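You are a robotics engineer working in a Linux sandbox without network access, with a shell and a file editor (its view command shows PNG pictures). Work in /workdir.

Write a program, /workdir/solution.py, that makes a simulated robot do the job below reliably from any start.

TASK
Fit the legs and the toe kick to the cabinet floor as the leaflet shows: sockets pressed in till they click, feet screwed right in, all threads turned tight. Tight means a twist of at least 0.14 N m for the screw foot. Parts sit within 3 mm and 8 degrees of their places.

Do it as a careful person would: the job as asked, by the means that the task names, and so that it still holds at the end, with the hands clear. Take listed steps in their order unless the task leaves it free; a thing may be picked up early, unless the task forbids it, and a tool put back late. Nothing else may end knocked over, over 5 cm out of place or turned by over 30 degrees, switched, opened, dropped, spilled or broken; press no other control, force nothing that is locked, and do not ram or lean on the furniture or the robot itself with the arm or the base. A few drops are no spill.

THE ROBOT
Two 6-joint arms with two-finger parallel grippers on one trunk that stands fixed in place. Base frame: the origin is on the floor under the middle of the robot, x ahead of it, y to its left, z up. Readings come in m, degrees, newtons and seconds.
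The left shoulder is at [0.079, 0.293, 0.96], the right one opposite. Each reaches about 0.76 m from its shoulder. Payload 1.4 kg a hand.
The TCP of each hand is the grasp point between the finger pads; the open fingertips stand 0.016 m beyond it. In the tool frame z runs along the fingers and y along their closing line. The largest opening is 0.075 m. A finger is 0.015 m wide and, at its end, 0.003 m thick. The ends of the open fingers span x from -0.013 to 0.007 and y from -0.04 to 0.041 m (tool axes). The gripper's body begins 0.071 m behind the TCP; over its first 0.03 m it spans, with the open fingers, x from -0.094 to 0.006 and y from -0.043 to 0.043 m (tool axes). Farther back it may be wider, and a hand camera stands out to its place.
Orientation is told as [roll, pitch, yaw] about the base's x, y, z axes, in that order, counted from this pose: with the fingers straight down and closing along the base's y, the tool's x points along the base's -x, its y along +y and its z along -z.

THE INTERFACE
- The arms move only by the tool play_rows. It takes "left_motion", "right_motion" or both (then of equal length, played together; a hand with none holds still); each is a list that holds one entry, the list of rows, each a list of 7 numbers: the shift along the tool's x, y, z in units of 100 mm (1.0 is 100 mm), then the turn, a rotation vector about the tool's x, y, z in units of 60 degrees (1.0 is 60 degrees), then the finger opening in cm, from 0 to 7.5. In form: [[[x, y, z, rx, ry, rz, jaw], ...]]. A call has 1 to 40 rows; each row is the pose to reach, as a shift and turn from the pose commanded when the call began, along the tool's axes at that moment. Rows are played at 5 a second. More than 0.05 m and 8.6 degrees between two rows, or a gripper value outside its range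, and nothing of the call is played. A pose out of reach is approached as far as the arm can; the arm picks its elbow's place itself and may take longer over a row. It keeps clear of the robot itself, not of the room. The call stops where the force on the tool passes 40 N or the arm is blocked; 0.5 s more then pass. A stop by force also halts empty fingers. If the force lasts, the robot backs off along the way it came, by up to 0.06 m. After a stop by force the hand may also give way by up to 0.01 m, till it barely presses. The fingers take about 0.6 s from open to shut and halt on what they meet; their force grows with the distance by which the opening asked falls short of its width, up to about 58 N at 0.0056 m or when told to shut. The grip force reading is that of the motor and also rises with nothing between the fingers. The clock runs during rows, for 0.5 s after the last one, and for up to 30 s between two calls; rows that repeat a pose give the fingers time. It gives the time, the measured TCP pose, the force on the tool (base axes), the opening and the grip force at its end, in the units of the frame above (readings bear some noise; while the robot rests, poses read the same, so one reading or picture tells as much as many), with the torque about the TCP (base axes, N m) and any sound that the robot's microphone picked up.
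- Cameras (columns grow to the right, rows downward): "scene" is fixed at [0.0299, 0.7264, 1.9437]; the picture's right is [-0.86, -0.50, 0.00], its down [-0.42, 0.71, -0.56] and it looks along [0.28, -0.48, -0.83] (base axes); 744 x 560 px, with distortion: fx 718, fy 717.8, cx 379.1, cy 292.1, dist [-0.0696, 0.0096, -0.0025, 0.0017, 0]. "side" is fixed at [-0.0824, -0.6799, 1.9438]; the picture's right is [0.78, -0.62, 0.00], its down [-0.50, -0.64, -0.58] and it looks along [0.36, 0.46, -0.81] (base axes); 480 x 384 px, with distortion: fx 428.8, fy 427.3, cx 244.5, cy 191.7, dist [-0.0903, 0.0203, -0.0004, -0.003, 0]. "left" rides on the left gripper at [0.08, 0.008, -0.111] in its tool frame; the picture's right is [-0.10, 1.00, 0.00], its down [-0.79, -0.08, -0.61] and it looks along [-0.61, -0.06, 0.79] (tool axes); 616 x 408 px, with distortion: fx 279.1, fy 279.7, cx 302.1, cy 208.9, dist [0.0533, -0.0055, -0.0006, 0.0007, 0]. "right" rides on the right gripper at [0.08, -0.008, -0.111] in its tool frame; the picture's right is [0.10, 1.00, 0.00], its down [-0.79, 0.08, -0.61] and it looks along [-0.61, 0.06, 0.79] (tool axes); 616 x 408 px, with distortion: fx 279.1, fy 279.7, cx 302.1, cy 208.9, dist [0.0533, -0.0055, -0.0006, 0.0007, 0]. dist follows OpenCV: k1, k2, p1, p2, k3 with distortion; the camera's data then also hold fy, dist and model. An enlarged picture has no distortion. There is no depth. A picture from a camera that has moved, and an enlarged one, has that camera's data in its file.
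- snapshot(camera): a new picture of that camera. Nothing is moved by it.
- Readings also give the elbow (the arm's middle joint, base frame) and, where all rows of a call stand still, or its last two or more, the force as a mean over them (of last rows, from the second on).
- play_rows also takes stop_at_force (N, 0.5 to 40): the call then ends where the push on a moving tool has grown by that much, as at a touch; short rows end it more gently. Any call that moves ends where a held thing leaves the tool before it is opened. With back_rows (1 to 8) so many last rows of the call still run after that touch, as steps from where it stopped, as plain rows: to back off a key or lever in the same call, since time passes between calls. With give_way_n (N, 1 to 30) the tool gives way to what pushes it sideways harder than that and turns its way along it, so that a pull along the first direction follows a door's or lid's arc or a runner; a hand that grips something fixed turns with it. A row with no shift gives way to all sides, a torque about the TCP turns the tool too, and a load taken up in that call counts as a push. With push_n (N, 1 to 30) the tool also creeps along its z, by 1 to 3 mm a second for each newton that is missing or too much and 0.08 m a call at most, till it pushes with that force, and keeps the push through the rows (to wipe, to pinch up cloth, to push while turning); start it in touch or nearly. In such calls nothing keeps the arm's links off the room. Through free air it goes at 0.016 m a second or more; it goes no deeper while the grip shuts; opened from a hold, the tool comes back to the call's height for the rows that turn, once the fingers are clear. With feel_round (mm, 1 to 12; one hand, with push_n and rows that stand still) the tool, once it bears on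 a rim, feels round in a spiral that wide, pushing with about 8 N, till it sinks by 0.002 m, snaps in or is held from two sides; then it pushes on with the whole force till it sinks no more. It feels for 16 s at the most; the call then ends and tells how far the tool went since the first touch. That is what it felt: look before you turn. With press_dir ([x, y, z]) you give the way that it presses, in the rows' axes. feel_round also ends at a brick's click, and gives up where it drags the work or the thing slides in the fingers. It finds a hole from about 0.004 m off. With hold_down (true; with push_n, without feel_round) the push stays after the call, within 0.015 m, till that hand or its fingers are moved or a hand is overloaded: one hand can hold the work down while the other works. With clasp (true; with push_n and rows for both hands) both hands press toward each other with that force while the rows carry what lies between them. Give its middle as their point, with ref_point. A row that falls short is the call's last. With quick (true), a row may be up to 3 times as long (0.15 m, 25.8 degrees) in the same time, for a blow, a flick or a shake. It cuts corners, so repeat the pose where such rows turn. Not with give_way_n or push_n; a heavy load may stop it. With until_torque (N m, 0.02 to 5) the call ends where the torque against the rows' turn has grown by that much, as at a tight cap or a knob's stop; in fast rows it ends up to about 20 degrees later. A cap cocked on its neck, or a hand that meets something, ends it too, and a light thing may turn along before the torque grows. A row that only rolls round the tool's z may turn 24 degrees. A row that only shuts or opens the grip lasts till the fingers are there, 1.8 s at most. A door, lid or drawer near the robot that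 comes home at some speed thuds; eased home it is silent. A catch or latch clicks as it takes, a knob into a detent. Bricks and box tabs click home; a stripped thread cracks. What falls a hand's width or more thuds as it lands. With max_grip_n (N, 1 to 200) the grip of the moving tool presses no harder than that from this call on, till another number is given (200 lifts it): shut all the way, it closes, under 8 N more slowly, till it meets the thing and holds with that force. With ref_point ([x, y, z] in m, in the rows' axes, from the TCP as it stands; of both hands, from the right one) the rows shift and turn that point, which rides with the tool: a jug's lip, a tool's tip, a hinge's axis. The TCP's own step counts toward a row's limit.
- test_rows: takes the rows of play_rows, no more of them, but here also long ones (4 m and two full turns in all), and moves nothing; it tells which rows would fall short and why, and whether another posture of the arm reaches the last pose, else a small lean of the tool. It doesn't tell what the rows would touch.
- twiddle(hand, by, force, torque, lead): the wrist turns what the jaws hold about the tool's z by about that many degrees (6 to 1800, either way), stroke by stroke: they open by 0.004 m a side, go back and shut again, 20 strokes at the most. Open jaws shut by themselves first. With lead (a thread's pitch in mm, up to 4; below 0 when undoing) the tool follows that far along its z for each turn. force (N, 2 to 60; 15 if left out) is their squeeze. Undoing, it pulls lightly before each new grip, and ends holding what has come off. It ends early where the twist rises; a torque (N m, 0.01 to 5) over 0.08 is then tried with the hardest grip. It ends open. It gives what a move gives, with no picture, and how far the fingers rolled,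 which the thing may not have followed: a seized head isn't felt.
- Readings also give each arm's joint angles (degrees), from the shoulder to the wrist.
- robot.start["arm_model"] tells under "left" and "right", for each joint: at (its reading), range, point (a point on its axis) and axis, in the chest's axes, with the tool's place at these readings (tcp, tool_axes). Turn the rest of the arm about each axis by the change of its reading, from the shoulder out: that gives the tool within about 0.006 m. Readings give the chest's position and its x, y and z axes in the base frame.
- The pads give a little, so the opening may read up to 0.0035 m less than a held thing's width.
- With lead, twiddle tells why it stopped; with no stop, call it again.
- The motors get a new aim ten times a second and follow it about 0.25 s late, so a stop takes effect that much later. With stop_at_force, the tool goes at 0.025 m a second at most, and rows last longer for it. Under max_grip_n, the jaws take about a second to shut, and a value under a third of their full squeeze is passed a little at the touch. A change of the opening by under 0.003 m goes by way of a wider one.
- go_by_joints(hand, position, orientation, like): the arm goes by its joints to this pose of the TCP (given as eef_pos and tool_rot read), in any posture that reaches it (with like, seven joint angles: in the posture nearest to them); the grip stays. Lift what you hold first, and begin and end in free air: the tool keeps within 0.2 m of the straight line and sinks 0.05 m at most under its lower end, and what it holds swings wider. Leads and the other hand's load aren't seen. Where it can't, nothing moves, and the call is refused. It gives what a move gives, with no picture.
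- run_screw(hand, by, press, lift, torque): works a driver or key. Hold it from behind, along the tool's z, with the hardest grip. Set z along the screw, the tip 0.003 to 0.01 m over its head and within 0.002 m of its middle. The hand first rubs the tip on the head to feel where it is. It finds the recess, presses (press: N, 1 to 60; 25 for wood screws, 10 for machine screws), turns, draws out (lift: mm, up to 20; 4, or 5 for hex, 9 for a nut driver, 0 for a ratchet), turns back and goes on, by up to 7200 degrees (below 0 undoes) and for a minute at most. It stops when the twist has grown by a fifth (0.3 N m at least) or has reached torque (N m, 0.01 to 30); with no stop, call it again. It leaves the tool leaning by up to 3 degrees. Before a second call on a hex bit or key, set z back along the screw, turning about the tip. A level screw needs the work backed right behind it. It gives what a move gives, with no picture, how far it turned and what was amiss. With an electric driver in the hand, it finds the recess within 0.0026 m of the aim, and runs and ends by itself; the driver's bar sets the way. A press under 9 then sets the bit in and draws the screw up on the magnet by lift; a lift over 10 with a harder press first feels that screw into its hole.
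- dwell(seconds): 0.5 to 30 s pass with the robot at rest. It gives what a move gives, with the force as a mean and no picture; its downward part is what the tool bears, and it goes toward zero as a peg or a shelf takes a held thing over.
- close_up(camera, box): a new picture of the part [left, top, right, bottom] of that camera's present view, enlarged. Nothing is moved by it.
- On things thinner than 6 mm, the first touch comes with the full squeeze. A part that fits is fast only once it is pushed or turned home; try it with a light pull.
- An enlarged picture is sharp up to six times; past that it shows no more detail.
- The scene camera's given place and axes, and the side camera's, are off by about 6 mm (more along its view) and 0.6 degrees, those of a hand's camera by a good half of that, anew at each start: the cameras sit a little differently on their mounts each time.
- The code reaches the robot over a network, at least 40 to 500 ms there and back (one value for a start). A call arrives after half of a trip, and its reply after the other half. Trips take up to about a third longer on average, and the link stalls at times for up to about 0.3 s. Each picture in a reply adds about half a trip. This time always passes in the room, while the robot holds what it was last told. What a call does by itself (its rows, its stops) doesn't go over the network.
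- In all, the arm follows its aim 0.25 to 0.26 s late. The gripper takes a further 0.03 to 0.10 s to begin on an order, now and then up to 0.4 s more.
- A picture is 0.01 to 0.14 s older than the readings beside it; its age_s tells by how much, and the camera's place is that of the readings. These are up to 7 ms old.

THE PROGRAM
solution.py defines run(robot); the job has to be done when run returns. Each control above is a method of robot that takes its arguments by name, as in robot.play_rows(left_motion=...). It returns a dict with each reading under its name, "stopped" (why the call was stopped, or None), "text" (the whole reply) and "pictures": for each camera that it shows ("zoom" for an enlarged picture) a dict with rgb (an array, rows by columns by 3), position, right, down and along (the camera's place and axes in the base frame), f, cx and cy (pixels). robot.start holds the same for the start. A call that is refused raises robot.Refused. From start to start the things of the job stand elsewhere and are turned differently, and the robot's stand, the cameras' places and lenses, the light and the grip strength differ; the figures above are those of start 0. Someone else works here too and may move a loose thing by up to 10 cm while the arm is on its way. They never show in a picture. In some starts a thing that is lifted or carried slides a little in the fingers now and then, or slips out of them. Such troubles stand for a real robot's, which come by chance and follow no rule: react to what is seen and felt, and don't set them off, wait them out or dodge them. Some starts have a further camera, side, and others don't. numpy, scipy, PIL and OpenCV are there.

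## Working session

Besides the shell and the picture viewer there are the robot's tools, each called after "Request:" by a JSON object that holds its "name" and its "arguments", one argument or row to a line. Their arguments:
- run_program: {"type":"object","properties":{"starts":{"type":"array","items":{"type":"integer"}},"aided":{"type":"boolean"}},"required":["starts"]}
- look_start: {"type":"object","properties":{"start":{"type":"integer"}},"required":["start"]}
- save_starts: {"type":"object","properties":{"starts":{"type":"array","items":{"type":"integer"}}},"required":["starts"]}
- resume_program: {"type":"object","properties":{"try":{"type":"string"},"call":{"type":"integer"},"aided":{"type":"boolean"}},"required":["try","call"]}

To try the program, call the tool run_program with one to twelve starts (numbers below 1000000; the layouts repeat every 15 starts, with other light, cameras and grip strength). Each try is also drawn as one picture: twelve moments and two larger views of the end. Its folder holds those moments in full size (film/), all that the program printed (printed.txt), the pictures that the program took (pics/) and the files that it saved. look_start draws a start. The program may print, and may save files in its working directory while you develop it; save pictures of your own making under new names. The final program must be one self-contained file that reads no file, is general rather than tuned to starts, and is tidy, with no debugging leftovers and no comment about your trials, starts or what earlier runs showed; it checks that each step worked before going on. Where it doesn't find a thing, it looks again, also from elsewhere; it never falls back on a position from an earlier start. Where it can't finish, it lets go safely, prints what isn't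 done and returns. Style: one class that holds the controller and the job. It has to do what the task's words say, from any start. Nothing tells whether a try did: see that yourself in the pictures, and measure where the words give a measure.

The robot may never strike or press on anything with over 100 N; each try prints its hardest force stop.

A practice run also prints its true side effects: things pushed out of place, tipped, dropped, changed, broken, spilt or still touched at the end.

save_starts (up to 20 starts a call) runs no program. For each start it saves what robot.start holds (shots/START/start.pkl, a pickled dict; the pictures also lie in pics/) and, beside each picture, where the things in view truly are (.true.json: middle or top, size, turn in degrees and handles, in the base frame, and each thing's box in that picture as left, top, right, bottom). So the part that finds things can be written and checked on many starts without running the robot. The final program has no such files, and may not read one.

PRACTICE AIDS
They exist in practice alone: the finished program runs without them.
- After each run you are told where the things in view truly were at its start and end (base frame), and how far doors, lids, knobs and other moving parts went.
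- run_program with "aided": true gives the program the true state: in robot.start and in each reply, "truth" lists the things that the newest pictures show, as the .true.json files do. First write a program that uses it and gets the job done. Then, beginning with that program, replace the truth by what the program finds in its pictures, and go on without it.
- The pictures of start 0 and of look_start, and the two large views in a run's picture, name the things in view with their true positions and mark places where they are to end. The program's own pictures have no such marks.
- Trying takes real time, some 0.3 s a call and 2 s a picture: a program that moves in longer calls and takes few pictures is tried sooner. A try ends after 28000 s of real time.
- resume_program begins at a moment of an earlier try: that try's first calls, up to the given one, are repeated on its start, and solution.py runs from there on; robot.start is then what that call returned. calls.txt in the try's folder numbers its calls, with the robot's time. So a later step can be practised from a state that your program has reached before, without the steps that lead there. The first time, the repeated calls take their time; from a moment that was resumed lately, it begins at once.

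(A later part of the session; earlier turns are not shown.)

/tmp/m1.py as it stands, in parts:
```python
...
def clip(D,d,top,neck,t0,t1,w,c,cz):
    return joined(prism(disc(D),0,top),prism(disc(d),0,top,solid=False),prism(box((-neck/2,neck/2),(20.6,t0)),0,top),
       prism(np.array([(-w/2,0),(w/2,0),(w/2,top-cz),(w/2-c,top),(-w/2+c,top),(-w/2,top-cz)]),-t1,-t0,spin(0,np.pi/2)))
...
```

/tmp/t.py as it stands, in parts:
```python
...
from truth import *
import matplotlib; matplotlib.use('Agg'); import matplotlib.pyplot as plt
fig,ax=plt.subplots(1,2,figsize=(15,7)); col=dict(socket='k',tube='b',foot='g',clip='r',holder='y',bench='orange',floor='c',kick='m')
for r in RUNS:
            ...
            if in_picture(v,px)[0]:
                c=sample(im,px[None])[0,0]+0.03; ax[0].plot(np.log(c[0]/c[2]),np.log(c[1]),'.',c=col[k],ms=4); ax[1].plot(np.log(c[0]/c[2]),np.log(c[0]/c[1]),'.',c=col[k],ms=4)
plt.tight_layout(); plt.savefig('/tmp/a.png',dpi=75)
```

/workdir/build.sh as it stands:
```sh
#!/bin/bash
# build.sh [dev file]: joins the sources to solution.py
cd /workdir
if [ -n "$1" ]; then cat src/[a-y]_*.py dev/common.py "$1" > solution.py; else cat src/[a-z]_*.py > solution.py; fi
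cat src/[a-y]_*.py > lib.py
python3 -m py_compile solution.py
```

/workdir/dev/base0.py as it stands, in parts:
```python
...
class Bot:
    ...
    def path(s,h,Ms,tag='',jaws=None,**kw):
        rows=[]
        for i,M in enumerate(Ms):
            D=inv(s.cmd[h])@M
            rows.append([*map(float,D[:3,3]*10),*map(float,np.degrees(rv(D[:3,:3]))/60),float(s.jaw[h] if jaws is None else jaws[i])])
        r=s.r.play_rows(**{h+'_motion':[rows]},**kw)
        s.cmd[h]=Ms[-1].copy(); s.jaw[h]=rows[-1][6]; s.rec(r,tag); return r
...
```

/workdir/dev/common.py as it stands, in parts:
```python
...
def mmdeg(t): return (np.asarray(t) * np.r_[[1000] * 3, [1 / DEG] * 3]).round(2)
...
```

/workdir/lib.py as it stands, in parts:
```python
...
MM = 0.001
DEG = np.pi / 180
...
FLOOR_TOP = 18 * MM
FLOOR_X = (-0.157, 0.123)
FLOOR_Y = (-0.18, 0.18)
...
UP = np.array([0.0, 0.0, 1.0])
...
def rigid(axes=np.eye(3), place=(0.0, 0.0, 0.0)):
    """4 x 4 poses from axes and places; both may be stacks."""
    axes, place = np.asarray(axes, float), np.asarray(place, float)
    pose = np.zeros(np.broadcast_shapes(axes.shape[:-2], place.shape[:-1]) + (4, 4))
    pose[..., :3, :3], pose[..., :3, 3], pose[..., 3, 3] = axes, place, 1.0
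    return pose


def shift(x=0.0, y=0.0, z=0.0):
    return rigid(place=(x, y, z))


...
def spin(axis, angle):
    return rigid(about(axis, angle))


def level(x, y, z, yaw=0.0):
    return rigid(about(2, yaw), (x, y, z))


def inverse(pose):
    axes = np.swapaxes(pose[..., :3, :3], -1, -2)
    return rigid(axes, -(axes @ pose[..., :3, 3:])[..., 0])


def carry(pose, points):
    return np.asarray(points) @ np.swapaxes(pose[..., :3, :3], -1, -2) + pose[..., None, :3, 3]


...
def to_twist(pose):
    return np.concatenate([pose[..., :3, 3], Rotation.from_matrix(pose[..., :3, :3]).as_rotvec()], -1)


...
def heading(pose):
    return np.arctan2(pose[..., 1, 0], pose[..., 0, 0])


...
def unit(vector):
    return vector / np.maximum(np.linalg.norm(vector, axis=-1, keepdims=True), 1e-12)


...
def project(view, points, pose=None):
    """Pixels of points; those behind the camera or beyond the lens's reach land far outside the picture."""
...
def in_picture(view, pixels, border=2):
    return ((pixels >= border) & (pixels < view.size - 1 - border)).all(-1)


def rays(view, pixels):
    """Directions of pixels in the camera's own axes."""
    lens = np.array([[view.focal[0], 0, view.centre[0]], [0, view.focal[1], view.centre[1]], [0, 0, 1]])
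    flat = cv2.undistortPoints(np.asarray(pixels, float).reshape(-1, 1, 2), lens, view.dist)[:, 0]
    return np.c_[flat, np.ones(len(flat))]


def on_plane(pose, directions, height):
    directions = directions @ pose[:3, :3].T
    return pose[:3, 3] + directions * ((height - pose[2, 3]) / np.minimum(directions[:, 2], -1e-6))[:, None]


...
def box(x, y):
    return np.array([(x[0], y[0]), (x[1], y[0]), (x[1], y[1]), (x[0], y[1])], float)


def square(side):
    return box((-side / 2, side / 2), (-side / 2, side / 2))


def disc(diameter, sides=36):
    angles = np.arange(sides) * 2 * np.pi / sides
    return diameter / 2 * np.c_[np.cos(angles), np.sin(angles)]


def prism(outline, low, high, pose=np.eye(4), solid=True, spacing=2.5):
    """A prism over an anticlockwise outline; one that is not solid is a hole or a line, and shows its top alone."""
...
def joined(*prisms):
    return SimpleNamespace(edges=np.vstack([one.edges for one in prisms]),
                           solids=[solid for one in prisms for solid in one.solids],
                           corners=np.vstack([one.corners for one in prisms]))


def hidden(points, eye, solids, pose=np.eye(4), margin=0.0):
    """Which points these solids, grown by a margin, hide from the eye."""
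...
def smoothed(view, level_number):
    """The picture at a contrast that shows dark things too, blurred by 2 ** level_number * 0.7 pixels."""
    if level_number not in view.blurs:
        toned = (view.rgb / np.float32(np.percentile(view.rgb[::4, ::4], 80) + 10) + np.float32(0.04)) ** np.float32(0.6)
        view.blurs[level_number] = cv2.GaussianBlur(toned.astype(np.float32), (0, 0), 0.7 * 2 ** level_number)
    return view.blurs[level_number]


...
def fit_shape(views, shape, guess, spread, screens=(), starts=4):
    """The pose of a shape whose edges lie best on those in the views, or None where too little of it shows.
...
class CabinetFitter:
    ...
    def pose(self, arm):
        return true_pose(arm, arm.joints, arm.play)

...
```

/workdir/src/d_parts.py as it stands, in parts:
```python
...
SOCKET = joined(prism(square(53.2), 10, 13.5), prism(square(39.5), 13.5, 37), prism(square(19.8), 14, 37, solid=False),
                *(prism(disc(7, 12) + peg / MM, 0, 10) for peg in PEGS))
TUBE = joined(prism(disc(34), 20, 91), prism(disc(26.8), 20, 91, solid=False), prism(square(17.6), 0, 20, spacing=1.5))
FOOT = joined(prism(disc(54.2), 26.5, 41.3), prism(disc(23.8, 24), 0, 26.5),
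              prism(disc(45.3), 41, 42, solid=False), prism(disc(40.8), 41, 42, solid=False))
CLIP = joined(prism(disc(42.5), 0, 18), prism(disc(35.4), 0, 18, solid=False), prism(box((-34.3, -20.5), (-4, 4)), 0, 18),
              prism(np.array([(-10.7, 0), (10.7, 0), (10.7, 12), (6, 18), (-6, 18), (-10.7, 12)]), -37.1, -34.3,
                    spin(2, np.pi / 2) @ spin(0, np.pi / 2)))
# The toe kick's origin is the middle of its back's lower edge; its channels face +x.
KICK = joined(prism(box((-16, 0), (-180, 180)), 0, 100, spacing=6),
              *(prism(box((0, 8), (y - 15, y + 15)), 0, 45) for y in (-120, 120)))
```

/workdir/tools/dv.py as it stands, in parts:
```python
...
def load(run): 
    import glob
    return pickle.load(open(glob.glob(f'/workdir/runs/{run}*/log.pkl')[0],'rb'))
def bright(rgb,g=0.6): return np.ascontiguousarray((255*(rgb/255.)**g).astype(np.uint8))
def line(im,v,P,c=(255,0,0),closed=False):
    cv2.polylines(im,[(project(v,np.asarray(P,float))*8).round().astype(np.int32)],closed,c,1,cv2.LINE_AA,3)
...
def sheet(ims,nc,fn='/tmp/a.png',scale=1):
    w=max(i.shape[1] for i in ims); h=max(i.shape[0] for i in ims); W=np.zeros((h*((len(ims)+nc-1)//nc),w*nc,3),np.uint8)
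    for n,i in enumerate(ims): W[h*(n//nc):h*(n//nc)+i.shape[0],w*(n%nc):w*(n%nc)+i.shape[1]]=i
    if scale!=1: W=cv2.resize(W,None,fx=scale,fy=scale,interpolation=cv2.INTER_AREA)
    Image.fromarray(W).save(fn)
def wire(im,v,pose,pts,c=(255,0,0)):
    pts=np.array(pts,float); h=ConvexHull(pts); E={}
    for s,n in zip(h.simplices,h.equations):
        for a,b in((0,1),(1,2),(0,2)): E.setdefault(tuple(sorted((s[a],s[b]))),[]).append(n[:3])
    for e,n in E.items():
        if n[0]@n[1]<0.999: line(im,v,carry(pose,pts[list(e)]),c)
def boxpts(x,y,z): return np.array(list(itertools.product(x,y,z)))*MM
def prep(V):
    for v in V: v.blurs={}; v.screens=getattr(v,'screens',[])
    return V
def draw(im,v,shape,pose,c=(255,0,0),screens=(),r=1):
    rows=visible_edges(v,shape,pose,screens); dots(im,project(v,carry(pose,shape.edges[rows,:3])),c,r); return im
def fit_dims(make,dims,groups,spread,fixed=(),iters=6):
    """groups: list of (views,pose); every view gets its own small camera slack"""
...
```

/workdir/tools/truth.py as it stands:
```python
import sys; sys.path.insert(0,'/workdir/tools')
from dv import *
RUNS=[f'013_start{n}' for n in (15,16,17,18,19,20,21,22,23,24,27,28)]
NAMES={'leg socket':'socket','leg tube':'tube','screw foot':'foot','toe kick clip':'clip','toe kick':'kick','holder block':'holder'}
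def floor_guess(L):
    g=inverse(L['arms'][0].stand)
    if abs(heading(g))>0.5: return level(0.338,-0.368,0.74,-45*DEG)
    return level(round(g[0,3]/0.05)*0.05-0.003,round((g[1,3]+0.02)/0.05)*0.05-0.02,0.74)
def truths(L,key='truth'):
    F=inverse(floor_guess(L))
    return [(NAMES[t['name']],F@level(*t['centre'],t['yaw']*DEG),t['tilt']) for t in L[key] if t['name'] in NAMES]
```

```bash
cd /workdir && python3 - <<'E'
s=open('/tmp/t.py').read()
s=s.replace("import matplotlib; matplotlib.use('Agg'); import matplotlib.pyplot as plt\n","")
s=s.replace("fig,ax=plt.subplots(1,2,figsize=(15,7)); col=dict(socket='k',tube='b',foot='g',clip='r',holder='y',bench='orange',floor='c',kick='m')",
"""A=np.full((600,1200,3),255,np.uint8); col=dict(socket=(0,0,0),tube=(0,0,255),foot=(0,160,0),clip=(255,0,0),holder=(200,200,0),bench=(255,150,0),kick=(255,0,255))
X=lambda u:int((u+0.6)*220); Y=lambda u:int(50-u*180); Y2=lambda u:int(450-u*330)
for u in np.arange(-0.5,2.1,0.5):
    for o in(0,600): cv2.line(A,(o+X(u),0),(o+X(u),600),(220,220,220)); cv2.putText(A,str(u),(o+X(u),595),0,0.4,(0,0,0))
for u in np.arange(-3,0.1,0.5): cv2.line(A,(0,Y(u)),(590,Y(u)),(220,220,220)); cv2.putText(A,str(u),(0,Y(u)),0,0.4,(0,0,0))
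for u in np.arange(-0.25,1.3,0.25): cv2.line(A,(600,Y2(u)),(1200,Y2(u)),(220,220,220)); cv2.putText(A,str(u),(600,Y2(u)),0,0.4,(0,0,0))""")
s=s.replace("ax[0].plot(np.log(c[0]/c[2]),np.log(c[1]),'.',c=col[k],ms=4); ax[1].plot(np.log(c[0]/c[2]),np.log(c[0]/c[1]),'.',c=col[k],ms=4)","cv2.circle(A,(X(np.log(c[0]/c[2])),Y(np.log(c[1]))),2,col[k],-1); cv2.circle(A,(600+X(np.log(c[0]/c[2])),Y2(np.log(c[0]/c[1]))),2,col[k],-1)")
s=s.replace("plt.tight_layout(); plt.savefig('/tmp/a.png',dpi=75)","sheet([A],1)")
open('/tmp/t.py','w').write(s)
E
python3 /tmp/t.py
```

```text
15 {'scene': ([159, 165, 172], 129), 'side': ([181, 187, 196], 6), 'left': ([178, 188, 203], 34), 'right': ([213, 226, 237], 36)}
16 {'scene': ([229, 232, 243], 175), 'side': ([180, 182, 186], 27), 'left': ([219, 223, 226], 27), 'right': ([216, 218, 219], 33)}
17 {'scene': ([181, 182, 181], 157), 'side': ([184, 178, 173], 33), 'left': ([207, 206, 204], 34), 'right': ([246, 241, 243], 48)}
18 {'scene': ([182, 192, 202], 126), 'side': ([171, 172, 171], 28), 'left': ([219, 216, 221], 34), 'right': ([207, 210, 215], 27)}
19 {'scene': ([173, 174, 174], 154), 'side': ([168, 170, 172], 48), 'left': ([182, 186, 187], 27), 'right': ([183, 196, 205], 15)}
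20 {'scene': ([149, 168, 181], 133), 'side': ([216, 217, 221], 37), 'left': ([202, 209, 212], 39), 'right': ([207, 207, 209], 20)}
21 {'scene': ([136, 141, 143], 115), 'side': ([183, 188, 191], 146), 'left': ([198, 211, 220], 73), 'right': ([207, 215, 221], 59)}
22 {'side': ([184, 184, 187], 169), 'scene': ([164, 171, 176], 2), 'left': ([234, 233, 233], 172), 'right': ([252, 238, 236], 49)}
23 {'scene': ([163, 177, 188], 152), 'side': ([154, 161, 161], 54), 'left': ([205, 213, 214], 42), 'right': ([187, 179, 172], 23)}
24 {'scene': ([216, 203, 198], 138), 'side': ([176, 179, 187], 133), 'left': ([226, 229, 230], 39), 'right': ([217, 221, 226], 22)}
27 {'scene': ([191, 196, 200], 24), 'side': ([200, 209, 219], 150), 'left': ([210, 215, 221], 21), 'right': ([186, 201, 208], 27)}
28 {'scene': ([174, 179, 183], 157), 'side': ([176, 183, 190], 15), 'left': ([213, 217, 220], 44), 'right': ([190, 189, 194], 27)}
```

View /tmp/a.png

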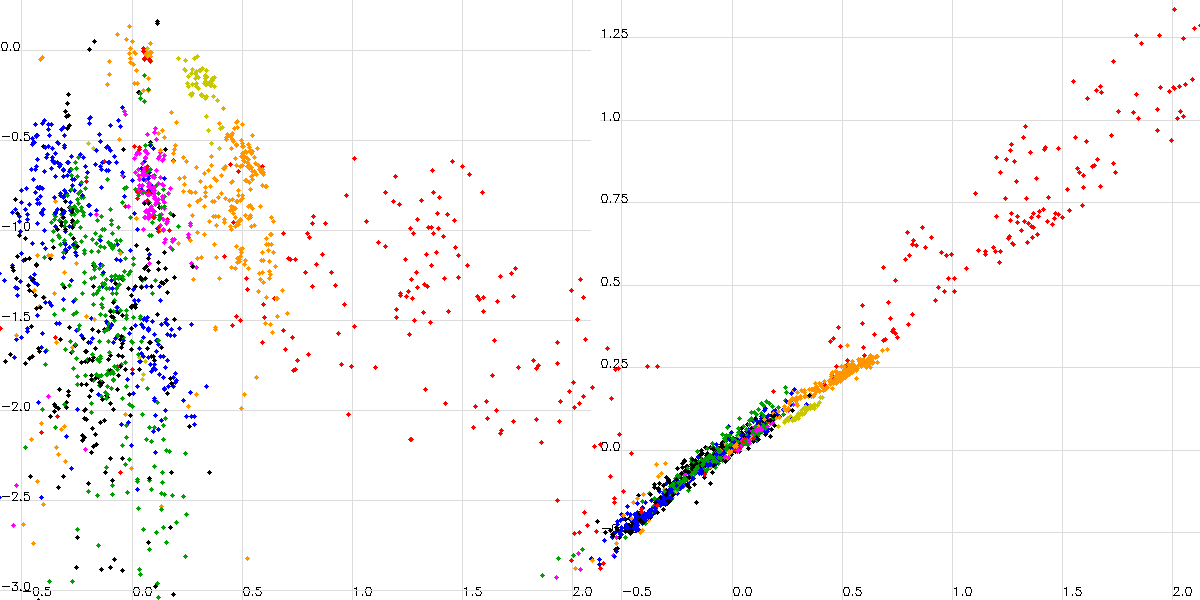

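```bash
cd /workdir && cat > /tmp/t.py <<'E'
import sys; sys.path.insert(0,'tools')
from truth import *
L=load('013_start20'); v=[v for v in L['views'] if v.tag=='stand'][0]; P=v.fits[0][1]; print(mmdeg(to_twist(P)),v.pose[:3,3])
im=bright(v.rgb,0.7); B=level(*P[:2,3],0,heading(P))@shift(x=-0.008)
im=cv2.resize(im,None,fx=2,fy=2,interpolation=cv2.INTER_CUBIC); v.focal=v.focal*2; v.centre=v.centre*2+.5
wire(im,v,B,boxpts((-25,25),(-95,95),(0,6)))
for s in(-1,1):
    for t in(-1,1): wire(im,v,B,boxpts((t*10,t*20),(s*60,s*80),(6,20)),(0,255,0))
ims=[im[150:680]]
row=[]
for r,n in(('013_start22','side'),('013_start27','scene')):
    L=load(r); v=[v for v in L['views'] if v.name==n][0]; v.pose=L['stands'][n]; im=bright(v.rgb)
    k=616/im.shape[1]; im=cv2.resize(im,None,fx=k,fy=k,interpolation=cv2.INTER_CUBIC); v.focal=v.focal*k; v.centre=(v.centre+.5)*k-.5
    wire(im,v,np.eye(4),np.array([(x,y,z) for y in(-0.23,0.21) for x,z in((0.29,0),(0.44,0.28),(0.44,0))])); row.append(im[:460])
ims.append(np.hstack(row)); sheet(ims,1)
E
python3 /tmp/t.py
```

```text
[215.44 -43.49   3.98   0.05  -0.22  -0.24] [-0.029   0.1787  0.3173]
```

View /tmp/a.png

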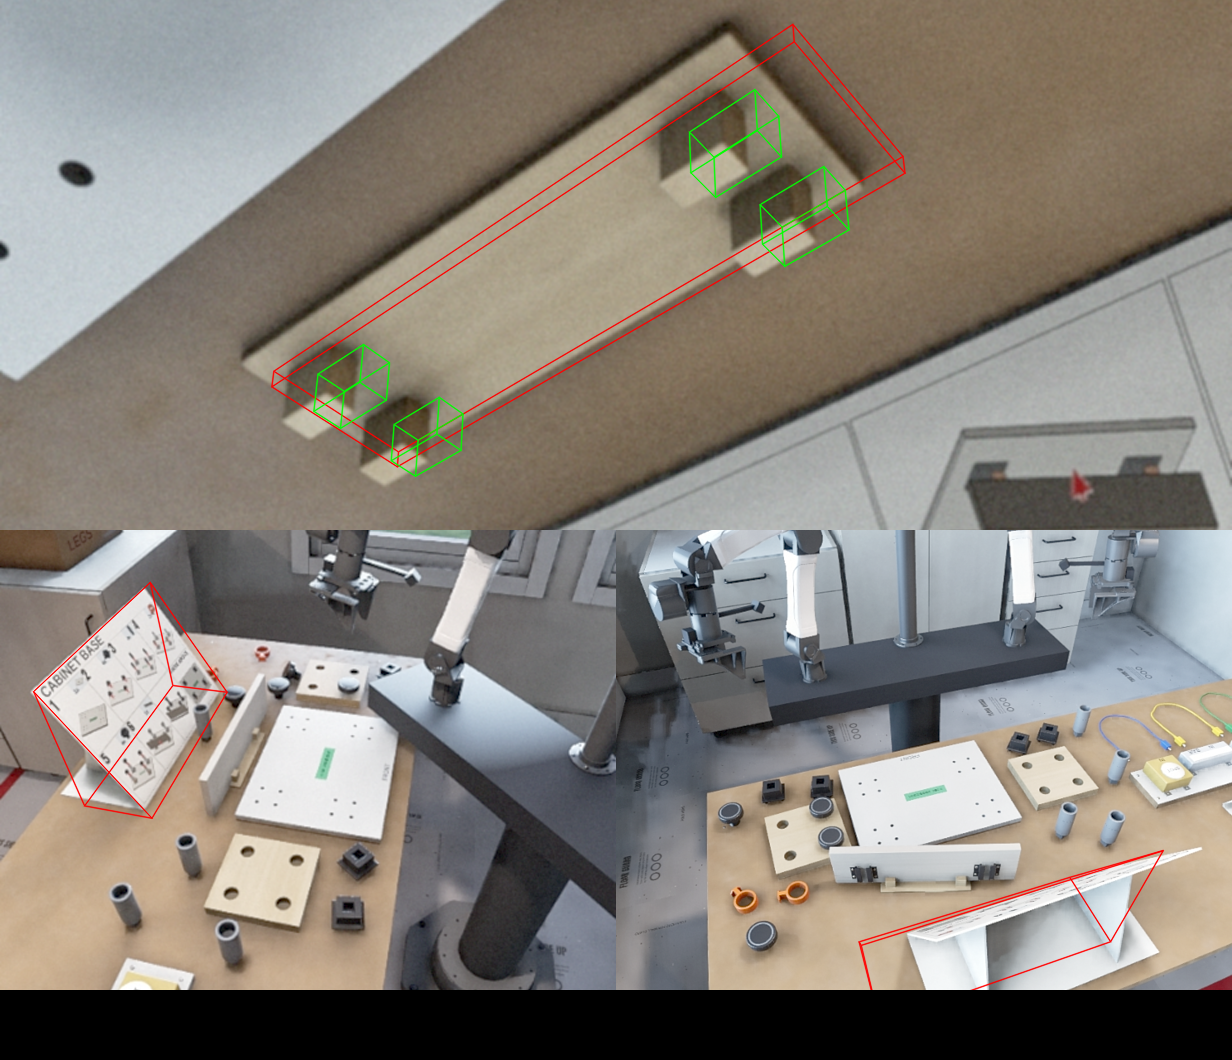

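```bash
cd /workdir && cat > /tmp/t.py <<'E'
import sys; sys.path.insert(0,'tools')
from truth import *
L=load('013_start20'); v=prep([v for v in L['views'] if v.tag=='stand'])[0]; P=v.fits[0][1]; B=level(*P[:2,3],0,heading(P))@shift(x=-0.012,y=0.008)
def make(a=26.,b=92.,h=6.,g=9.5,o=20.,y0=62.,y1=82.,t=26.):
    return joined(prism(box((-a,a),(-b,b)),0,h,spacing=3),*(prism(box(sorted((i*g,i*o)),sorted((j*y0,j*y1))),h,t,spacing=1.9) for i in(-1,1) for j in(-1,1)))
pts={(-1,-1,'p'):(727,22+150),(1,-1,'p'):(862,186+150),(-1,1,'p'):(243,357+150)}
tops=[(724,142),(747,168),(682,207),(661,183),(795,214),(815,238),(752,278),(733,254),(328,398),(352,420),(306,438),(284,421),(408,443),(428,464),(384,487),(360,467)]
px=(np.array(tops)+[0,150]-.5)/2
for z in (0.018,0.022,0.026,0.03): print(z,(carry(inverse(B),on_plane(v.pose,rays(v,px),z))[:,:2]*1000).reshape(4,4,2).mean(1).round(1).tolist())
print((carry(inverse(B),on_plane(v.pose,rays(v,px),0.026))[:,:2]*1000).round(1).tolist())
print((carry(inverse(B),on_plane(v.pose,rays(v,(np.array([(727,35+150),(862,188+150),(243,358+150)])-.5)/2),0.006))[:,:2]*1000).round(1).tolist())
d,it=fit_dims(make,dict(a=26.,b=92.,h=6.,g=9.5,o=20.,y0=62.,y1=82.,t=26.),[([v],B)],np.array([3*MM,3*MM,1*MM,.2*DEG,.2*DEG,.6*DEG]),iters=8)
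print(mmdeg(to_twist(inverse(P)@it[0][1]))); im=bright(v.rgb); draw(im,v,make(**d),it[0][1],r=0.6); sheet([cv2.resize(im[70:340,100:480],None,fx=2.5,fy=2.5,interpolation=cv2.INTER_CUBIC)],1)
E
python3 /tmp/t.py
```

```text
0.018 [[-11.8, 52.8], [18.3, 52.7], [-11.3, -92.2], [18.2, -91.0]]
0.022 [[-14.7, 54.9], [14.9, 54.8], [-14.2, -88.1], [14.9, -86.9]]
0.026 [[-17.7, 57.0], [11.6, 57.0], [-17.2, -84.0], [11.5, -82.9]]
0.03 [[-20.7, 59.2], [8.2, 59.1], [-20.2, -79.9], [8.1, -78.8]]
[[-22.5, 66.9], [-12.9, 66.5], [-13.2, 47.0], [-22.3, 47.8], [6.2, 67.3], [15.9, 66.7], [17.0, 46.3], [7.2, 47.5], [-21.4, -74.4], [-10.7, -76.6], [-13.8, -93.1], [-22.8, -91.9], [6.7, -71.9], [17.3, -74.7], [16.6, -93.4], [5.3, -91.5]]
[[-32.1, 75.9], [26.4, 75.8], [-34.1, -99.4]]
[0.39] {'a': (25.09, 0.08), 'b': (90.9, 0.16), 'h': (8.08, 0.13), 'g': (9.31, 0.06), 'o': (19.56, 0.06), 'y0': (61.29, 0.12), 'y1': (81.78, 0.14), 't': (27.25, 0.14)}
[-15.52   8.53  -4.72  -0.08   0.22  -0.32]
```

View /tmp/a.png

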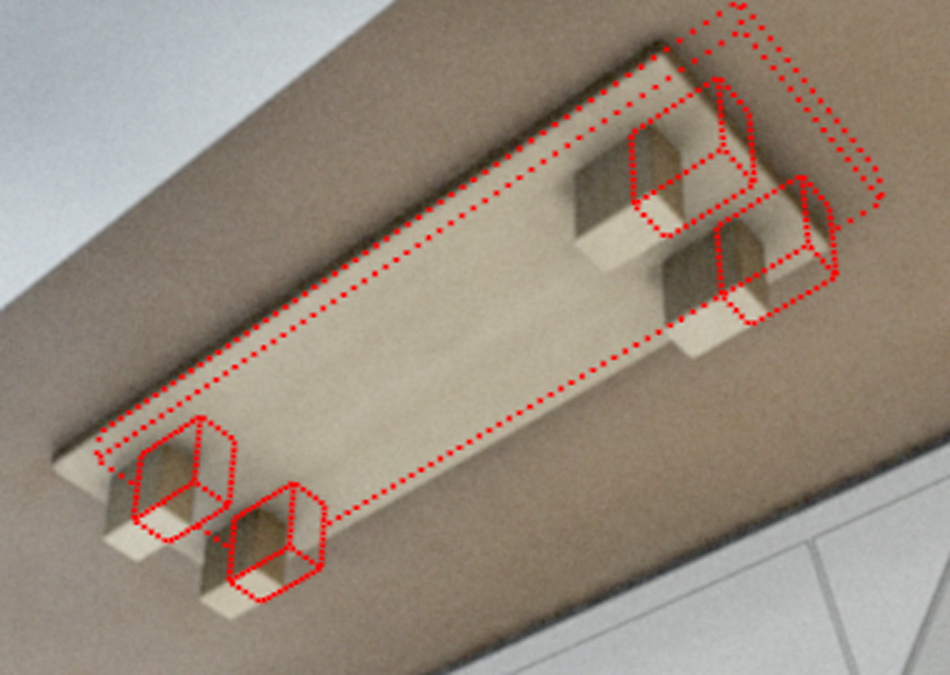

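```bash
cd /workdir
python3 - <<'E'
s=open('/workdir/src/d_parts.py').read()
s=s[:s.index("# The toe kick's origin")]+'''# The toe kick's origin is the middle of its back's lower edge; its channels face +x.
KICK = joined(prism(box((-16, 0), (-180, 180)), 0, 100, spacing=6),
              *(prism(box((0, 7), sorted((y + side * 5.8, y + side * 15.2))), 11.5, 58, spacing=4)
                for y in (-120, 120) for side in (-1, 1)))
STAND_SHAPE = joined(prism(box((-38, 22), (-92, 92)), -6, 0, spacing=20), prism(box((-28, 12), (-84, 84)), 0, 20, spacing=20))
POCKETS = np.array([(x, y, 6 * MM) for x in (-45 * MM, 45 * MM) for y in (-45 * MM, 45 * MM)])
HOLDER = joined(prism(square(160), 0, 24, spacing=6), *(prism(disc(27, 16) + pocket[:2] / MM, 6, 24, solid=False) for pocket in POCKETS))
FLOOR = joined(prism(box(np.divide(FLOOR_X, MM), np.divide(FLOOR_Y, MM)), 0, FLOOR_TOP / MM, spacing=8))
# The bench, and the strip at its back in which the leaflet stands.
BENCH = joined(prism(square(3000), -50, 0, spacing=3000))
LEAFLET = joined(prism(np.array([(295, 0), (600, 0), (600, 300), (455, 300)]), -290, 250, spin(0, np.pi / 2), spacing=600))


class Kind(SimpleNamespace):
    """A kind of thing: count of them, colour, likeness under turns (0 if round), tilts in which it can rest, the
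    height of its middle, and the width and height at which the fingers take it."""
    __hash__ = object.__hash__


KINDS = {kind.name: kind for kind in (
    Kind(name="holder", shape=HOLDER, count=2, colour=None, turns=4, tilts=(0,), middle=12 * MM),
    Kind(name="toe kick", shape=KICK, count=1, colour="grey", turns=1, tilts=(0,), middle=50 * MM, width=16 * MM, grip=83 * MM),
    Kind(name="socket", shape=SOCKET, count=4, colour="grey", turns=4, tilts=(0, 106, 180), middle=22 * MM, width=39.5 * MM, grip=29 * MM),
    Kind(name="tube", shape=TUBE, count=4, colour="grey", turns=4, tilts=(0, 90, 180), middle=55 * MM, width=34 * MM, grip=67 * MM),
    Kind(name="clip", shape=CLIP, count=2, colour="orange", turns=1, tilts=(0,), middle=9 * MM, width=42.5 * MM, grip=12 * MM),
    Kind(name="foot", shape=FOOT, count=4, colour="grey", turns=0, tilts=(0, 60, 90, 180), middle=32 * MM, width=54.2 * MM, grip=35 * MM))}
'''
open('/workdir/src/d_parts.py','w').write(s)
E
cat > src/e_search.py <<'E'


# ---------------------------------------------------------------------------------------------------- search

BENCH_AREA = (-0.26, 0.42, -0.62, 0.62)


@lru_cache(None)
def resting(kind, tilt):
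    """The pose of a thing that rests at this tilt (degrees) on the plane z = 0, with its middle over the origin."""
    pose = spin(1, tilt * DEG) @ shift(z=-kind.middle)
    return shift(z=-carry(pose, kind.shape.corners)[:, 2].min()) @ pose


def middle_of(thing):
    return carry(thing.pose, [(0, 0, thing.kind.middle)])[0]


def ground_height(places, grounds):
    """Height of the bench, or of the floor or holder that lies at these places."""
    heights = np.zeros(len(places))
    for shape, pose in grounds:
        local, low, high = carry(inverse(pose), places)[:, :2], shape.corners.min(0), shape.corners.max(0)
        heights[((local > low[:2]) & (local < high[:2])).all(1)] = high[2]
    return heights


def resting_spread(pose, sideways, height, turn, roll):
    """How far a resting thing may be from a guess, as the root of a covariance in its own axes."""
    root = np.zeros((6, 6))
    root[:3, :3] = pose[:3, :3].T * (sideways, sideways, height)
    if abs(pose[2, 2]) > 0.95:
        root[3:, 3:] = np.diag([0.4 * DEG, 0.4 * DEG, max(turn, roll)])
    else:
        root[3:, 3:] = np.c_[pose[2, :3] * turn, unit(np.cross(pose[2, :3], UP)) * 2 * DEG, UP * max(roll, DEG)]
    return root


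def coarse_view(view, place, scale):
    """A view shrunk to about scale pixels a metre at a place, with its colours and edges of eight directions marked."""
    share = min(1.0, scale * np.linalg.norm(place - view.pose[:3, 3]) / view.focal[0])
    rgb = cv2.resize(view.rgb, None, fx=share, fy=share, interpolation=cv2.INTER_AREA)
    small = SimpleNamespace(**{**vars(view), "rgb": rgb, "focal": view.focal * share, "blurs": {},
                               "centre": (view.centre + 0.5) * share - 0.5, "size": np.array(rgb.shape[1::-1])})
    slopes = [cv2.Sobel(smoothed(small, 0), cv2.CV_32F, *order, scale=0.25) for order in ((1, 0), (0, 1))]
    change = [np.linalg.norm(slopes[0] * float(np.cos(angle)) + slopes[1] * float(np.sin(angle)), axis=2)
              for angle in np.arange(8) * np.pi / 8]
    small.edges = np.stack([cv2.dilate((change[n] / (change[n] + 1.2 * change[n - 4] + 0.06)) ** 2, np.ones((3, 3), np.uint8))
                            for n in range(8)])
    red, green, blue = np.moveaxis(cv2.blur(rgb, (3, 3)) + np.float32(6), 2, 0)
    white = max(np.percentile(green, 97), 170)
    small.colours = {"grey": (red < 1.35 * blue) & (green < 0.8 * white), "orange": red > 1.5 * green, None: red > 0}
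    return small


@lru_cache(4000)
def outline(kind, direction):
    """Some edge points and tangents of a kind of thing as seen from a direction, and points on its face."""
    eye, points = np.array(direction, float), kind.shape.edges[:, :3]
    first, second = (kind.shape.edges[:, n:n + 3] @ eye > 0 for n in (6, 9))
    rows = np.nonzero(np.where(kind.shape.edges[:, 12] > 0, first | second, first != second))[0]
    rows = rows[~hidden(points[rows] + unit(eye) * 0.5 * MM, eye, kind.shape.solids)]
    rows = rows[np.linspace(0, len(rows) - 1, min(len(rows), 80)).astype(int)]
    return points[rows], kind.shape.edges[rows, 3:6], 0.85 * points[rows[::6]] + (0, 0, 0.15 * kind.middle)


def rough_matches(small, kind, pose, places):
    """How well a thing, turned as in pose, would match the edges and colours of a coarse view at each place."""
    near = rigid(place=places.mean(0)) @ pose
    points, tangents, face = outline(kind, tuple(np.rint(4 * unit(carry(inverse(near), [small.pose[:3, 3]])[0]))))
    along = project(small, carry(near, points + MM * tangents)) - project(small, carry(near, points))
    bins = np.rint(np.arctan2(along[:, 0], -along[:, 1]) / (np.pi / 8)).astype(int) % 8
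    pixels = project(small, carry(pose, np.vstack([points, face])) + places[:, None])
    columns, rows = np.moveaxis(np.clip(np.rint(pixels), 0, small.size - 1).astype(int), -1, 0)
    edges = small.edges[bins, rows[:, :len(points)], columns[:, :len(points)]]
    colour = small.colours[kind.colour][rows[:, len(points):], columns[:, len(points):]].mean(1)
    return np.where(in_picture(small, pixels[:, :len(points)]), edges, 0.2).mean(1) * np.minimum(0.5 + colour, 1)


def search_places(small, kind, area, grounds, step):
    """Places in an area at which a coarse view shows the kind's colour, in groups of near ones."""
    places = np.mgrid[area[0]:area[1]:step, area[2]:area[3]:step, 0:1].reshape(3, -1).T
    places[:, 2] = ground_height(places, grounds)
    places = np.vstack([places, *(carry(pose, POCKETS) for shape, pose in grounds if shape is HOLDER)])
    pixels = project(small, places + UP * kind.middle)
    keep = in_picture(small, pixels) & (places[:, :2] > area[::2]).all(1) & (places[:, :2] < area[1::2]).all(1)
    colour = ndimage.uniform_filter(small.colours[kind.colour].astype(np.float32), 25)
    places = places[keep][colour[tuple(pixels[keep, ::-1].astype(int).T)] > (0.2 if kind.colour == "orange" else 0.55)]
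    cells = np.floor((places[:, :2] - area[::2]) / (18 * step)) @ (1, 100)
    return [places[cells == cell] for cell in np.unique(cells)]


def search_view(view, kind, tilts, area, grounds, known, count):
    """The best fits of a kind of thing, resting at one of these tilts, in an area of a view; not on known things."""
    large = kind.name in ("holder", "toe kick")
    step = 7 * MM if large else 3.5 * MM
    centre = on_plane(view.pose, np.array([UP]), 0.0)[0]
    small = coarse_view(view, np.r_[np.clip(centre[:2], area[::2], area[1::2]), 0], 2.2 / step)
    rough = []
    for places in search_places(small, kind, area, grounds, step):
        places = places[~overlaps(kind, places + UP * kind.middle, known)]
        for tilt in tilts if len(places) else ():
            span = 360 if tilt % 180 else 360 / kind.turns if kind.turns else 1
            yaws = np.arange(-30, 31, 3) if kind.name == "toe kick" else np.arange(0, span, 6 if large else 15)
            for yaw in yaws:
                pose = spin(2, yaw * DEG) @ resting(kind, tilt)
                marks = rough_matches(small, kind, pose, places)
                rough += [(marks[n], places[n], pose) for n in np.argsort(-marks)[:6] if marks[n] > 0.3]
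    rough.sort(key=lambda entry: -entry[0])
    screens, tried, fits = [(thing.kind.shape, thing.pose) for thing in known], [], []
    for mark, place, pose in rough[:1500]:
        rivals = [other for other_place, other in tried if np.linalg.norm(other_place - place) < 7 * step]
        if len(rivals) < 2 and all(np.abs(other[:3, 2] - pose[:3, 2]).max() > 0.5 for other in rivals):
            tried.append((place, pose))
            spread = resting_spread(pose, step * 0.7, 2 * MM, (2 if large else 6) * DEG, 20 * DEG * (kind.name == "tube"))
            fit = fit_shape([view], kind.shape, rigid(place=place) @ pose, spread, screens, 2)
            if fit:
                fit.kind, fit.rough = kind, mark
                fits.append(fit)
        if len(tried) >= count:
            break
    return sorted(fits, key=lambda fit: -fit.merit)


def overlaps(kind, middles, things):
    """Which middles of a kind of thing lie too near one of these things for both to be there."""
    if kind.name == "holder":
        return np.array([any(thing.kind is kind and np.linalg.norm(middle_of(thing) - middle) < 0.15 for thing in things)
                         for middle in middles], bool)
    return distances(middles, [(thing.kind.shape, thing.pose) for thing in things if thing.kind.name != "holder"]) < 10 * MM


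def distances(points, bodies, reach=30 * MM):
    """How far each point is from the nearest of some bodies (pairs of a shape and its pose), up to reach."""
    flat = points.reshape(-1, 3)
    nearest = np.full(len(flat), reach)
    if len(flat):
        low, high = flat.min(0), flat.max(0)
        for shape, pose in bodies:
            corners = carry(pose, shape.corners)
            start, end = corners.min(0) - reach, corners.max(0) + reach
            if (start > high).any() or (end < low).any():
                continue
            near = np.nonzero(flat[:, 2] < end[2])[0]
            near = near[((flat[near] > start) & (flat[near] < end)).all(1)]
            local = carry(inverse(pose), flat[near])
            for solid in shape.solids:
                nearest[near] = np.minimum(nearest[near], (local @ solid.planes[:, :3].T + solid.planes[:, 3]).max(1, initial=-1))
    return nearest.reshape(points.shape[:-1])
E
./build.sh dev/e8.py
cat > /tmp/t.py <<'E'
import sys,time; sys.path.insert(0,'tools')
from truth import *
from collections import defaultdict
S=defaultdict(list)
for r in RUNS[int(sys.argv[1])::2]:
    L=load(r); T=truths(L); V=prep([v for v in L['views'] if v.tag in('tile','survey')]); t0=time.time(); known=[]; G=[(FLOOR,np.eye(4))]
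    if r.endswith('22'): V=V[:7]
    for kind in KINDS.values():
        F=[]
        for v in V:
            for f in search_view(v,kind,(0,),BENCH_AREA,G,known,kind.count+1):
                m=middle_of(f); d=[(np.linalg.norm((P[:3,3]-m)[:2]),k,t) for k,P,t in T]; d,k,t=min(d)
                f.ok=d<0.02 and k==kind.name.split()[-1] and t<5 or (kind.name=='holder' and abs(abs(m[1])-0.31)<0.04 and abs(m[0]-0.025)<0.03); f.v=v; f.near=(k,round(d*1000),t); F.append(f)
        F.sort(key=lambda f:-f.merit); new=[]
        for f in F:
            if not overlaps(kind,middle_of(f)[None],new)[0]: new.append(f)
        print(r[-2:],kind.name,' '.join(('%s%.2f/%.2f%s'%('' if f.ok else '!',f.score,f.rough,f.v.name[:2])+('' if f.ok or f.score<0.6 else str(f.near)+'n%d'%f.count)) for f in new[:kind.count+2]))
        if kind.name=='holder': G+=[(HOLDER,f.pose) for f in new[:2]]
        if kind.name in('holder','toe kick'): known+=new[:kind.count]
    print('   t',round(time.time()-t0,1),len(V))
E
(python3 /tmp/t.py 0 > /tmp/o0 2>&1 & python3 /tmp/t.py 1 > /tmp/o1 2>&1; wait); cat /tmp/o0 /tmp/o1
```

```text
15 holder 0.88/0.64si 0.83/0.61si !0.45/0.43ri !0.34/0.34le
15 toe kick 0.90/0.50sc !0.40/0.40si !0.35/0.55ri
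15 socket 0.78/0.49ri 0.78/0.47si 0.76/0.44le 0.73/0.50le !0.49/0.38le !0.48/0.41si
15 tube 0.99/0.55ri 0.90/0.36si 0.87/0.49le !0.55/0.39si !0.53/0.40si !0.48/0.36ri
15 clip 0.85/0.60sc 0.84/0.57si !0.51/0.37le !0.32/0.34si
15 foot 0.82/0.63si 0.81/0.60ri 0.81/0.59ri 0.75/0.57sc 0.65/0.60si !0.42/0.38si
   t 65.0 14
17 holder 0.93/0.65si 0.86/0.61si !0.52/0.32ri !0.39/0.32ri
17 toe kick 0.89/0.47ri !0.47/0.49ri !0.44/0.49sc
17 socket 0.78/0.49si 0.78/0.50si 0.77/0.46ri 0.72/0.47si !0.52/0.37le !0.51/0.43ri
17 tube 0.89/0.53sc 0.86/0.58si 0.84/0.56sc 0.80/0.55sc !0.52/0.46ri !0.52/0.35ri
17 clip 0.85/0.57sc 0.84/0.64sc !0.33/0.34sc !0.26/0.33ri
17 foot 0.87/0.65ri 0.86/0.43ri 0.84/0.62ri 0.79/0.67sc !0.55/0.37ri !0.46/0.39si
   t 54.9 14
19 holder 0.81/0.67si 0.78/0.67sc !0.44/0.37si !0.40/0.33ri
19 toe kick 0.93/0.59si !0.43/0.46sc !0.40/0.43ri
19 socket 0.79/0.48le 0.71/0.52si 0.70/0.50si 0.65/0.43si !0.55/0.35ri !0.52/0.45le
19 tube 0.89/0.45le !0.87/0.30ri('clip', 161, 0)n11 0.87/0.48le 0.80/0.54sc 0.74/0.51sc !0.56/0.32ri
19 clip 0.87/0.50sc 0.80/0.60sc !0.34/0.32sc !0.31/0.31ri
19 foot 0.70/0.52sc 0.69/0.61sc 0.67/0.57sc !0.54/0.52le !0.49/0.44si !0.47/0.41le
   t 58.3 14
21 holder 0.93/0.76si 0.81/0.65sc !0.47/0.34ri !0.37/0.36si
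21 toe kick 0.90/0.54sc !0.55/0.48si !0.53/0.39si
21 socket 0.76/0.46sc 0.74/0.52si 0.74/0.40sc 0.72/0.57si !0.57/0.34ri !0.50/0.42si
21 tube 0.90/0.60sc 0.87/0.61sc 0.81/0.55sc !0.73/0.32ri('foot', 137, 0)n85 !0.57/0.35le !0.50/0.36ri
21 clip 0.86/0.55si 0.84/0.59sc !0.37/0.34si !0.36/0.42ri
21 foot 0.82/0.61ri 0.80/0.58si 0.79/0.56si 0.79/0.57sc !0.51/0.40ri !0.46/0.36ri
   t 55.2 14
23 holder 0.89/0.57sc 0.73/0.64sc !0.49/0.33ri !0.39/0.39si
23 toe kick 0.92/0.58si !0.55/0.54ri !0.45/0.41le
23 socket 0.82/0.47le 0.78/0.41sc 0.77/0.43le 0.75/0.42sc !0.53/0.39si !0.50/0.39le
23 tube 0.90/0.49le 0.89/0.36si 0.89/0.57le 0.85/0.71si !0.54/0.40ri !0.48/0.41ri
23 clip 0.87/0.64sc 0.87/0.64sc !0.38/0.39si
23 foot 0.80/0.54ri 0.79/0.64sc 0.79/0.55ri 0.60/0.58si !0.54/0.34le !0.53/0.41si
   t 58.2 14
27 holder 0.88/0.64si 0.73/0.53si !0.48/0.53le !0.46/0.42ri
27 toe kick 0.92/0.39le !0.44/0.44si !0.37/0.57le
27 socket 0.78/0.52le 0.77/0.44le 0.76/0.41ri 0.73/0.43ri !0.57/0.39le !0.46/0.41si
27 tube 0.89/0.42si 0.86/0.44le 0.85/0.52sc 0.85/0.53si !0.54/0.37ri !0.50/0.35ri
27 clip 0.89/0.41si 0.82/0.54si !0.50/0.53le
27 foot 0.90/0.44ri 0.84/0.43ri 0.80/0.58ri 0.77/0.64si 0.61/0.55si 0.60/0.57si
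   t 56.2 14
16 holder 0.81/0.70sc 0.79/0.48ri !0.37/0.35si !0.36/0.37sc
16 toe kick 0.94/0.61sc !0.52/0.49le !0.49/0.40le
16 socket 0.83/0.47ri 0.79/0.45ri 0.72/0.39le 0.70/0.44si !0.47/0.40ri !0.44/0.38si
16 tube 0.93/0.44le 0.91/0.42le 0.88/0.55le 0.82/0.49le !0.53/0.36le !0.51/0.47le
16 clip 0.84/0.51sc 0.79/0.54sc !0.46/0.53le !0.32/0.37si
16 foot 0.90/0.63ri 0.88/0.53ri 0.87/0.67ri 0.85/0.50ri 0.65/0.54ri !0.50/0.46si
   t 60.5 14
18 holder 0.90/0.64sc 0.81/0.43ri !0.44/0.37si !0.35/0.32ri
18 toe kick 0.92/0.55ri 0.86/0.37ri !0.47/0.36ri
18 socket 0.83/0.45sc 0.77/0.42sc 0.74/0.40le 0.72/0.34le !0.48/0.38si !0.44/0.39le
18 tube 0.87/0.52le 0.85/0.56si !0.62/0.35ri('clip', 218, 0)n62 !0.60/0.30ri('clip', 179, 0)n38 !0.50/0.38sc !0.48/0.48si
18 clip 0.86/0.62sc 0.85/0.61sc !0.44/0.50le !0.35/0.39ri
18 foot 0.91/0.61ri 0.87/0.55ri 0.81/0.60sc 0.81/0.61sc !0.49/0.42si !0.49/0.45si
   t 59.6 14
20 holder 0.88/0.61si 0.74/0.49ri !0.49/0.36si !0.35/0.33ri
20 toe kick 0.92/0.57si !0.46/0.43sc !0.46/0.47sc
20 socket 0.82/0.56si 0.82/0.48ri 0.78/0.48ri 0.71/0.55si !0.52/0.41si !0.48/0.41ri
20 tube 0.88/0.59si 0.85/0.56sc 0.82/0.43le 0.82/0.55sc !0.75/0.32ri('clip', 194, 0)n9 !0.53/0.31le
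20 clip 0.87/0.59sc 0.81/0.58sc !0.40/0.38si !0.34/0.31le
20 foot 0.90/0.58ri 0.88/0.55ri 0.85/0.59ri 0.81/0.60ri 0.64/0.59si 0.64/0.55sc
   t 61.7 14
22 holder 0.79/0.59sc 0.75/0.67si !0.39/0.38ri !0.31/0.38si
22 toe kick 0.88/0.59sc !0.41/0.59sc
22 socket 0.75/0.42sc 0.74/0.49sc 0.74/0.41sc 0.62/0.40sc !0.48/0.45ri !0.44/0.46si
22 tube 0.81/0.52sc 0.77/0.48si 0.74/0.59si 0.72/0.53si !0.53/0.33ri !0.50/0.32ri
22 clip 0.84/0.46sc 0.78/0.56sc !0.53/0.48ri
22 foot 0.74/0.59sc 0.74/0.57sc 0.72/0.50si 0.55/0.55sc !0.53/0.44si !0.53/0.46ri
   t 37.2 7
24 holder 0.84/0.69sc 0.76/0.59sc !0.43/0.37sc !0.40/0.38si
24 toe kick 0.94/0.43sc !0.46/0.43ri !0.46/0.44sc
24 socket 0.81/0.55le 0.78/0.49si 0.78/0.47si 0.75/0.49si !0.51/0.41si !0.47/0.40le
24 tube 0.89/0.54sc 0.88/0.53le 0.87/0.54sc 0.85/0.48le !0.59/0.35le !0.51/0.32sc
24 clip 0.85/0.34ri 0.75/0.59si !0.36/0.32sc
24 foot 0.87/0.57ri 0.83/0.63ri 0.79/0.56ri 0.77/0.62sc !0.47/0.42si !0.46/0.43si
   t 56.2 14
28 holder !0.86/0.64si('socket', 147, 0)n296 0.81/0.71si !0.49/0.40si !0.46/0.36sc
28 toe kick 0.91/0.58sc !0.46/0.37le !0.35/0.42ri
28 socket 0.81/0.44le 0.75/0.45si 0.72/0.45ri 0.70/0.47si !0.51/0.43le !0.45/0.41sc
28 tube 0.90/0.53le 0.85/0.53si 0.82/0.55le !0.53/0.35sc !0.51/0.46si !0.49/0.35ri
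28 clip 0.82/0.58si 0.82/0.54sc !0.39/0.33sc !0.33/0.30le
28 foot 0.81/0.34ri 0.78/0.57si 0.74/0.60sc 0.73/0.65sc !0.65/0.42si('socket', 38, 0)n142 !0.44/0.39si
   t 54.5 14
```

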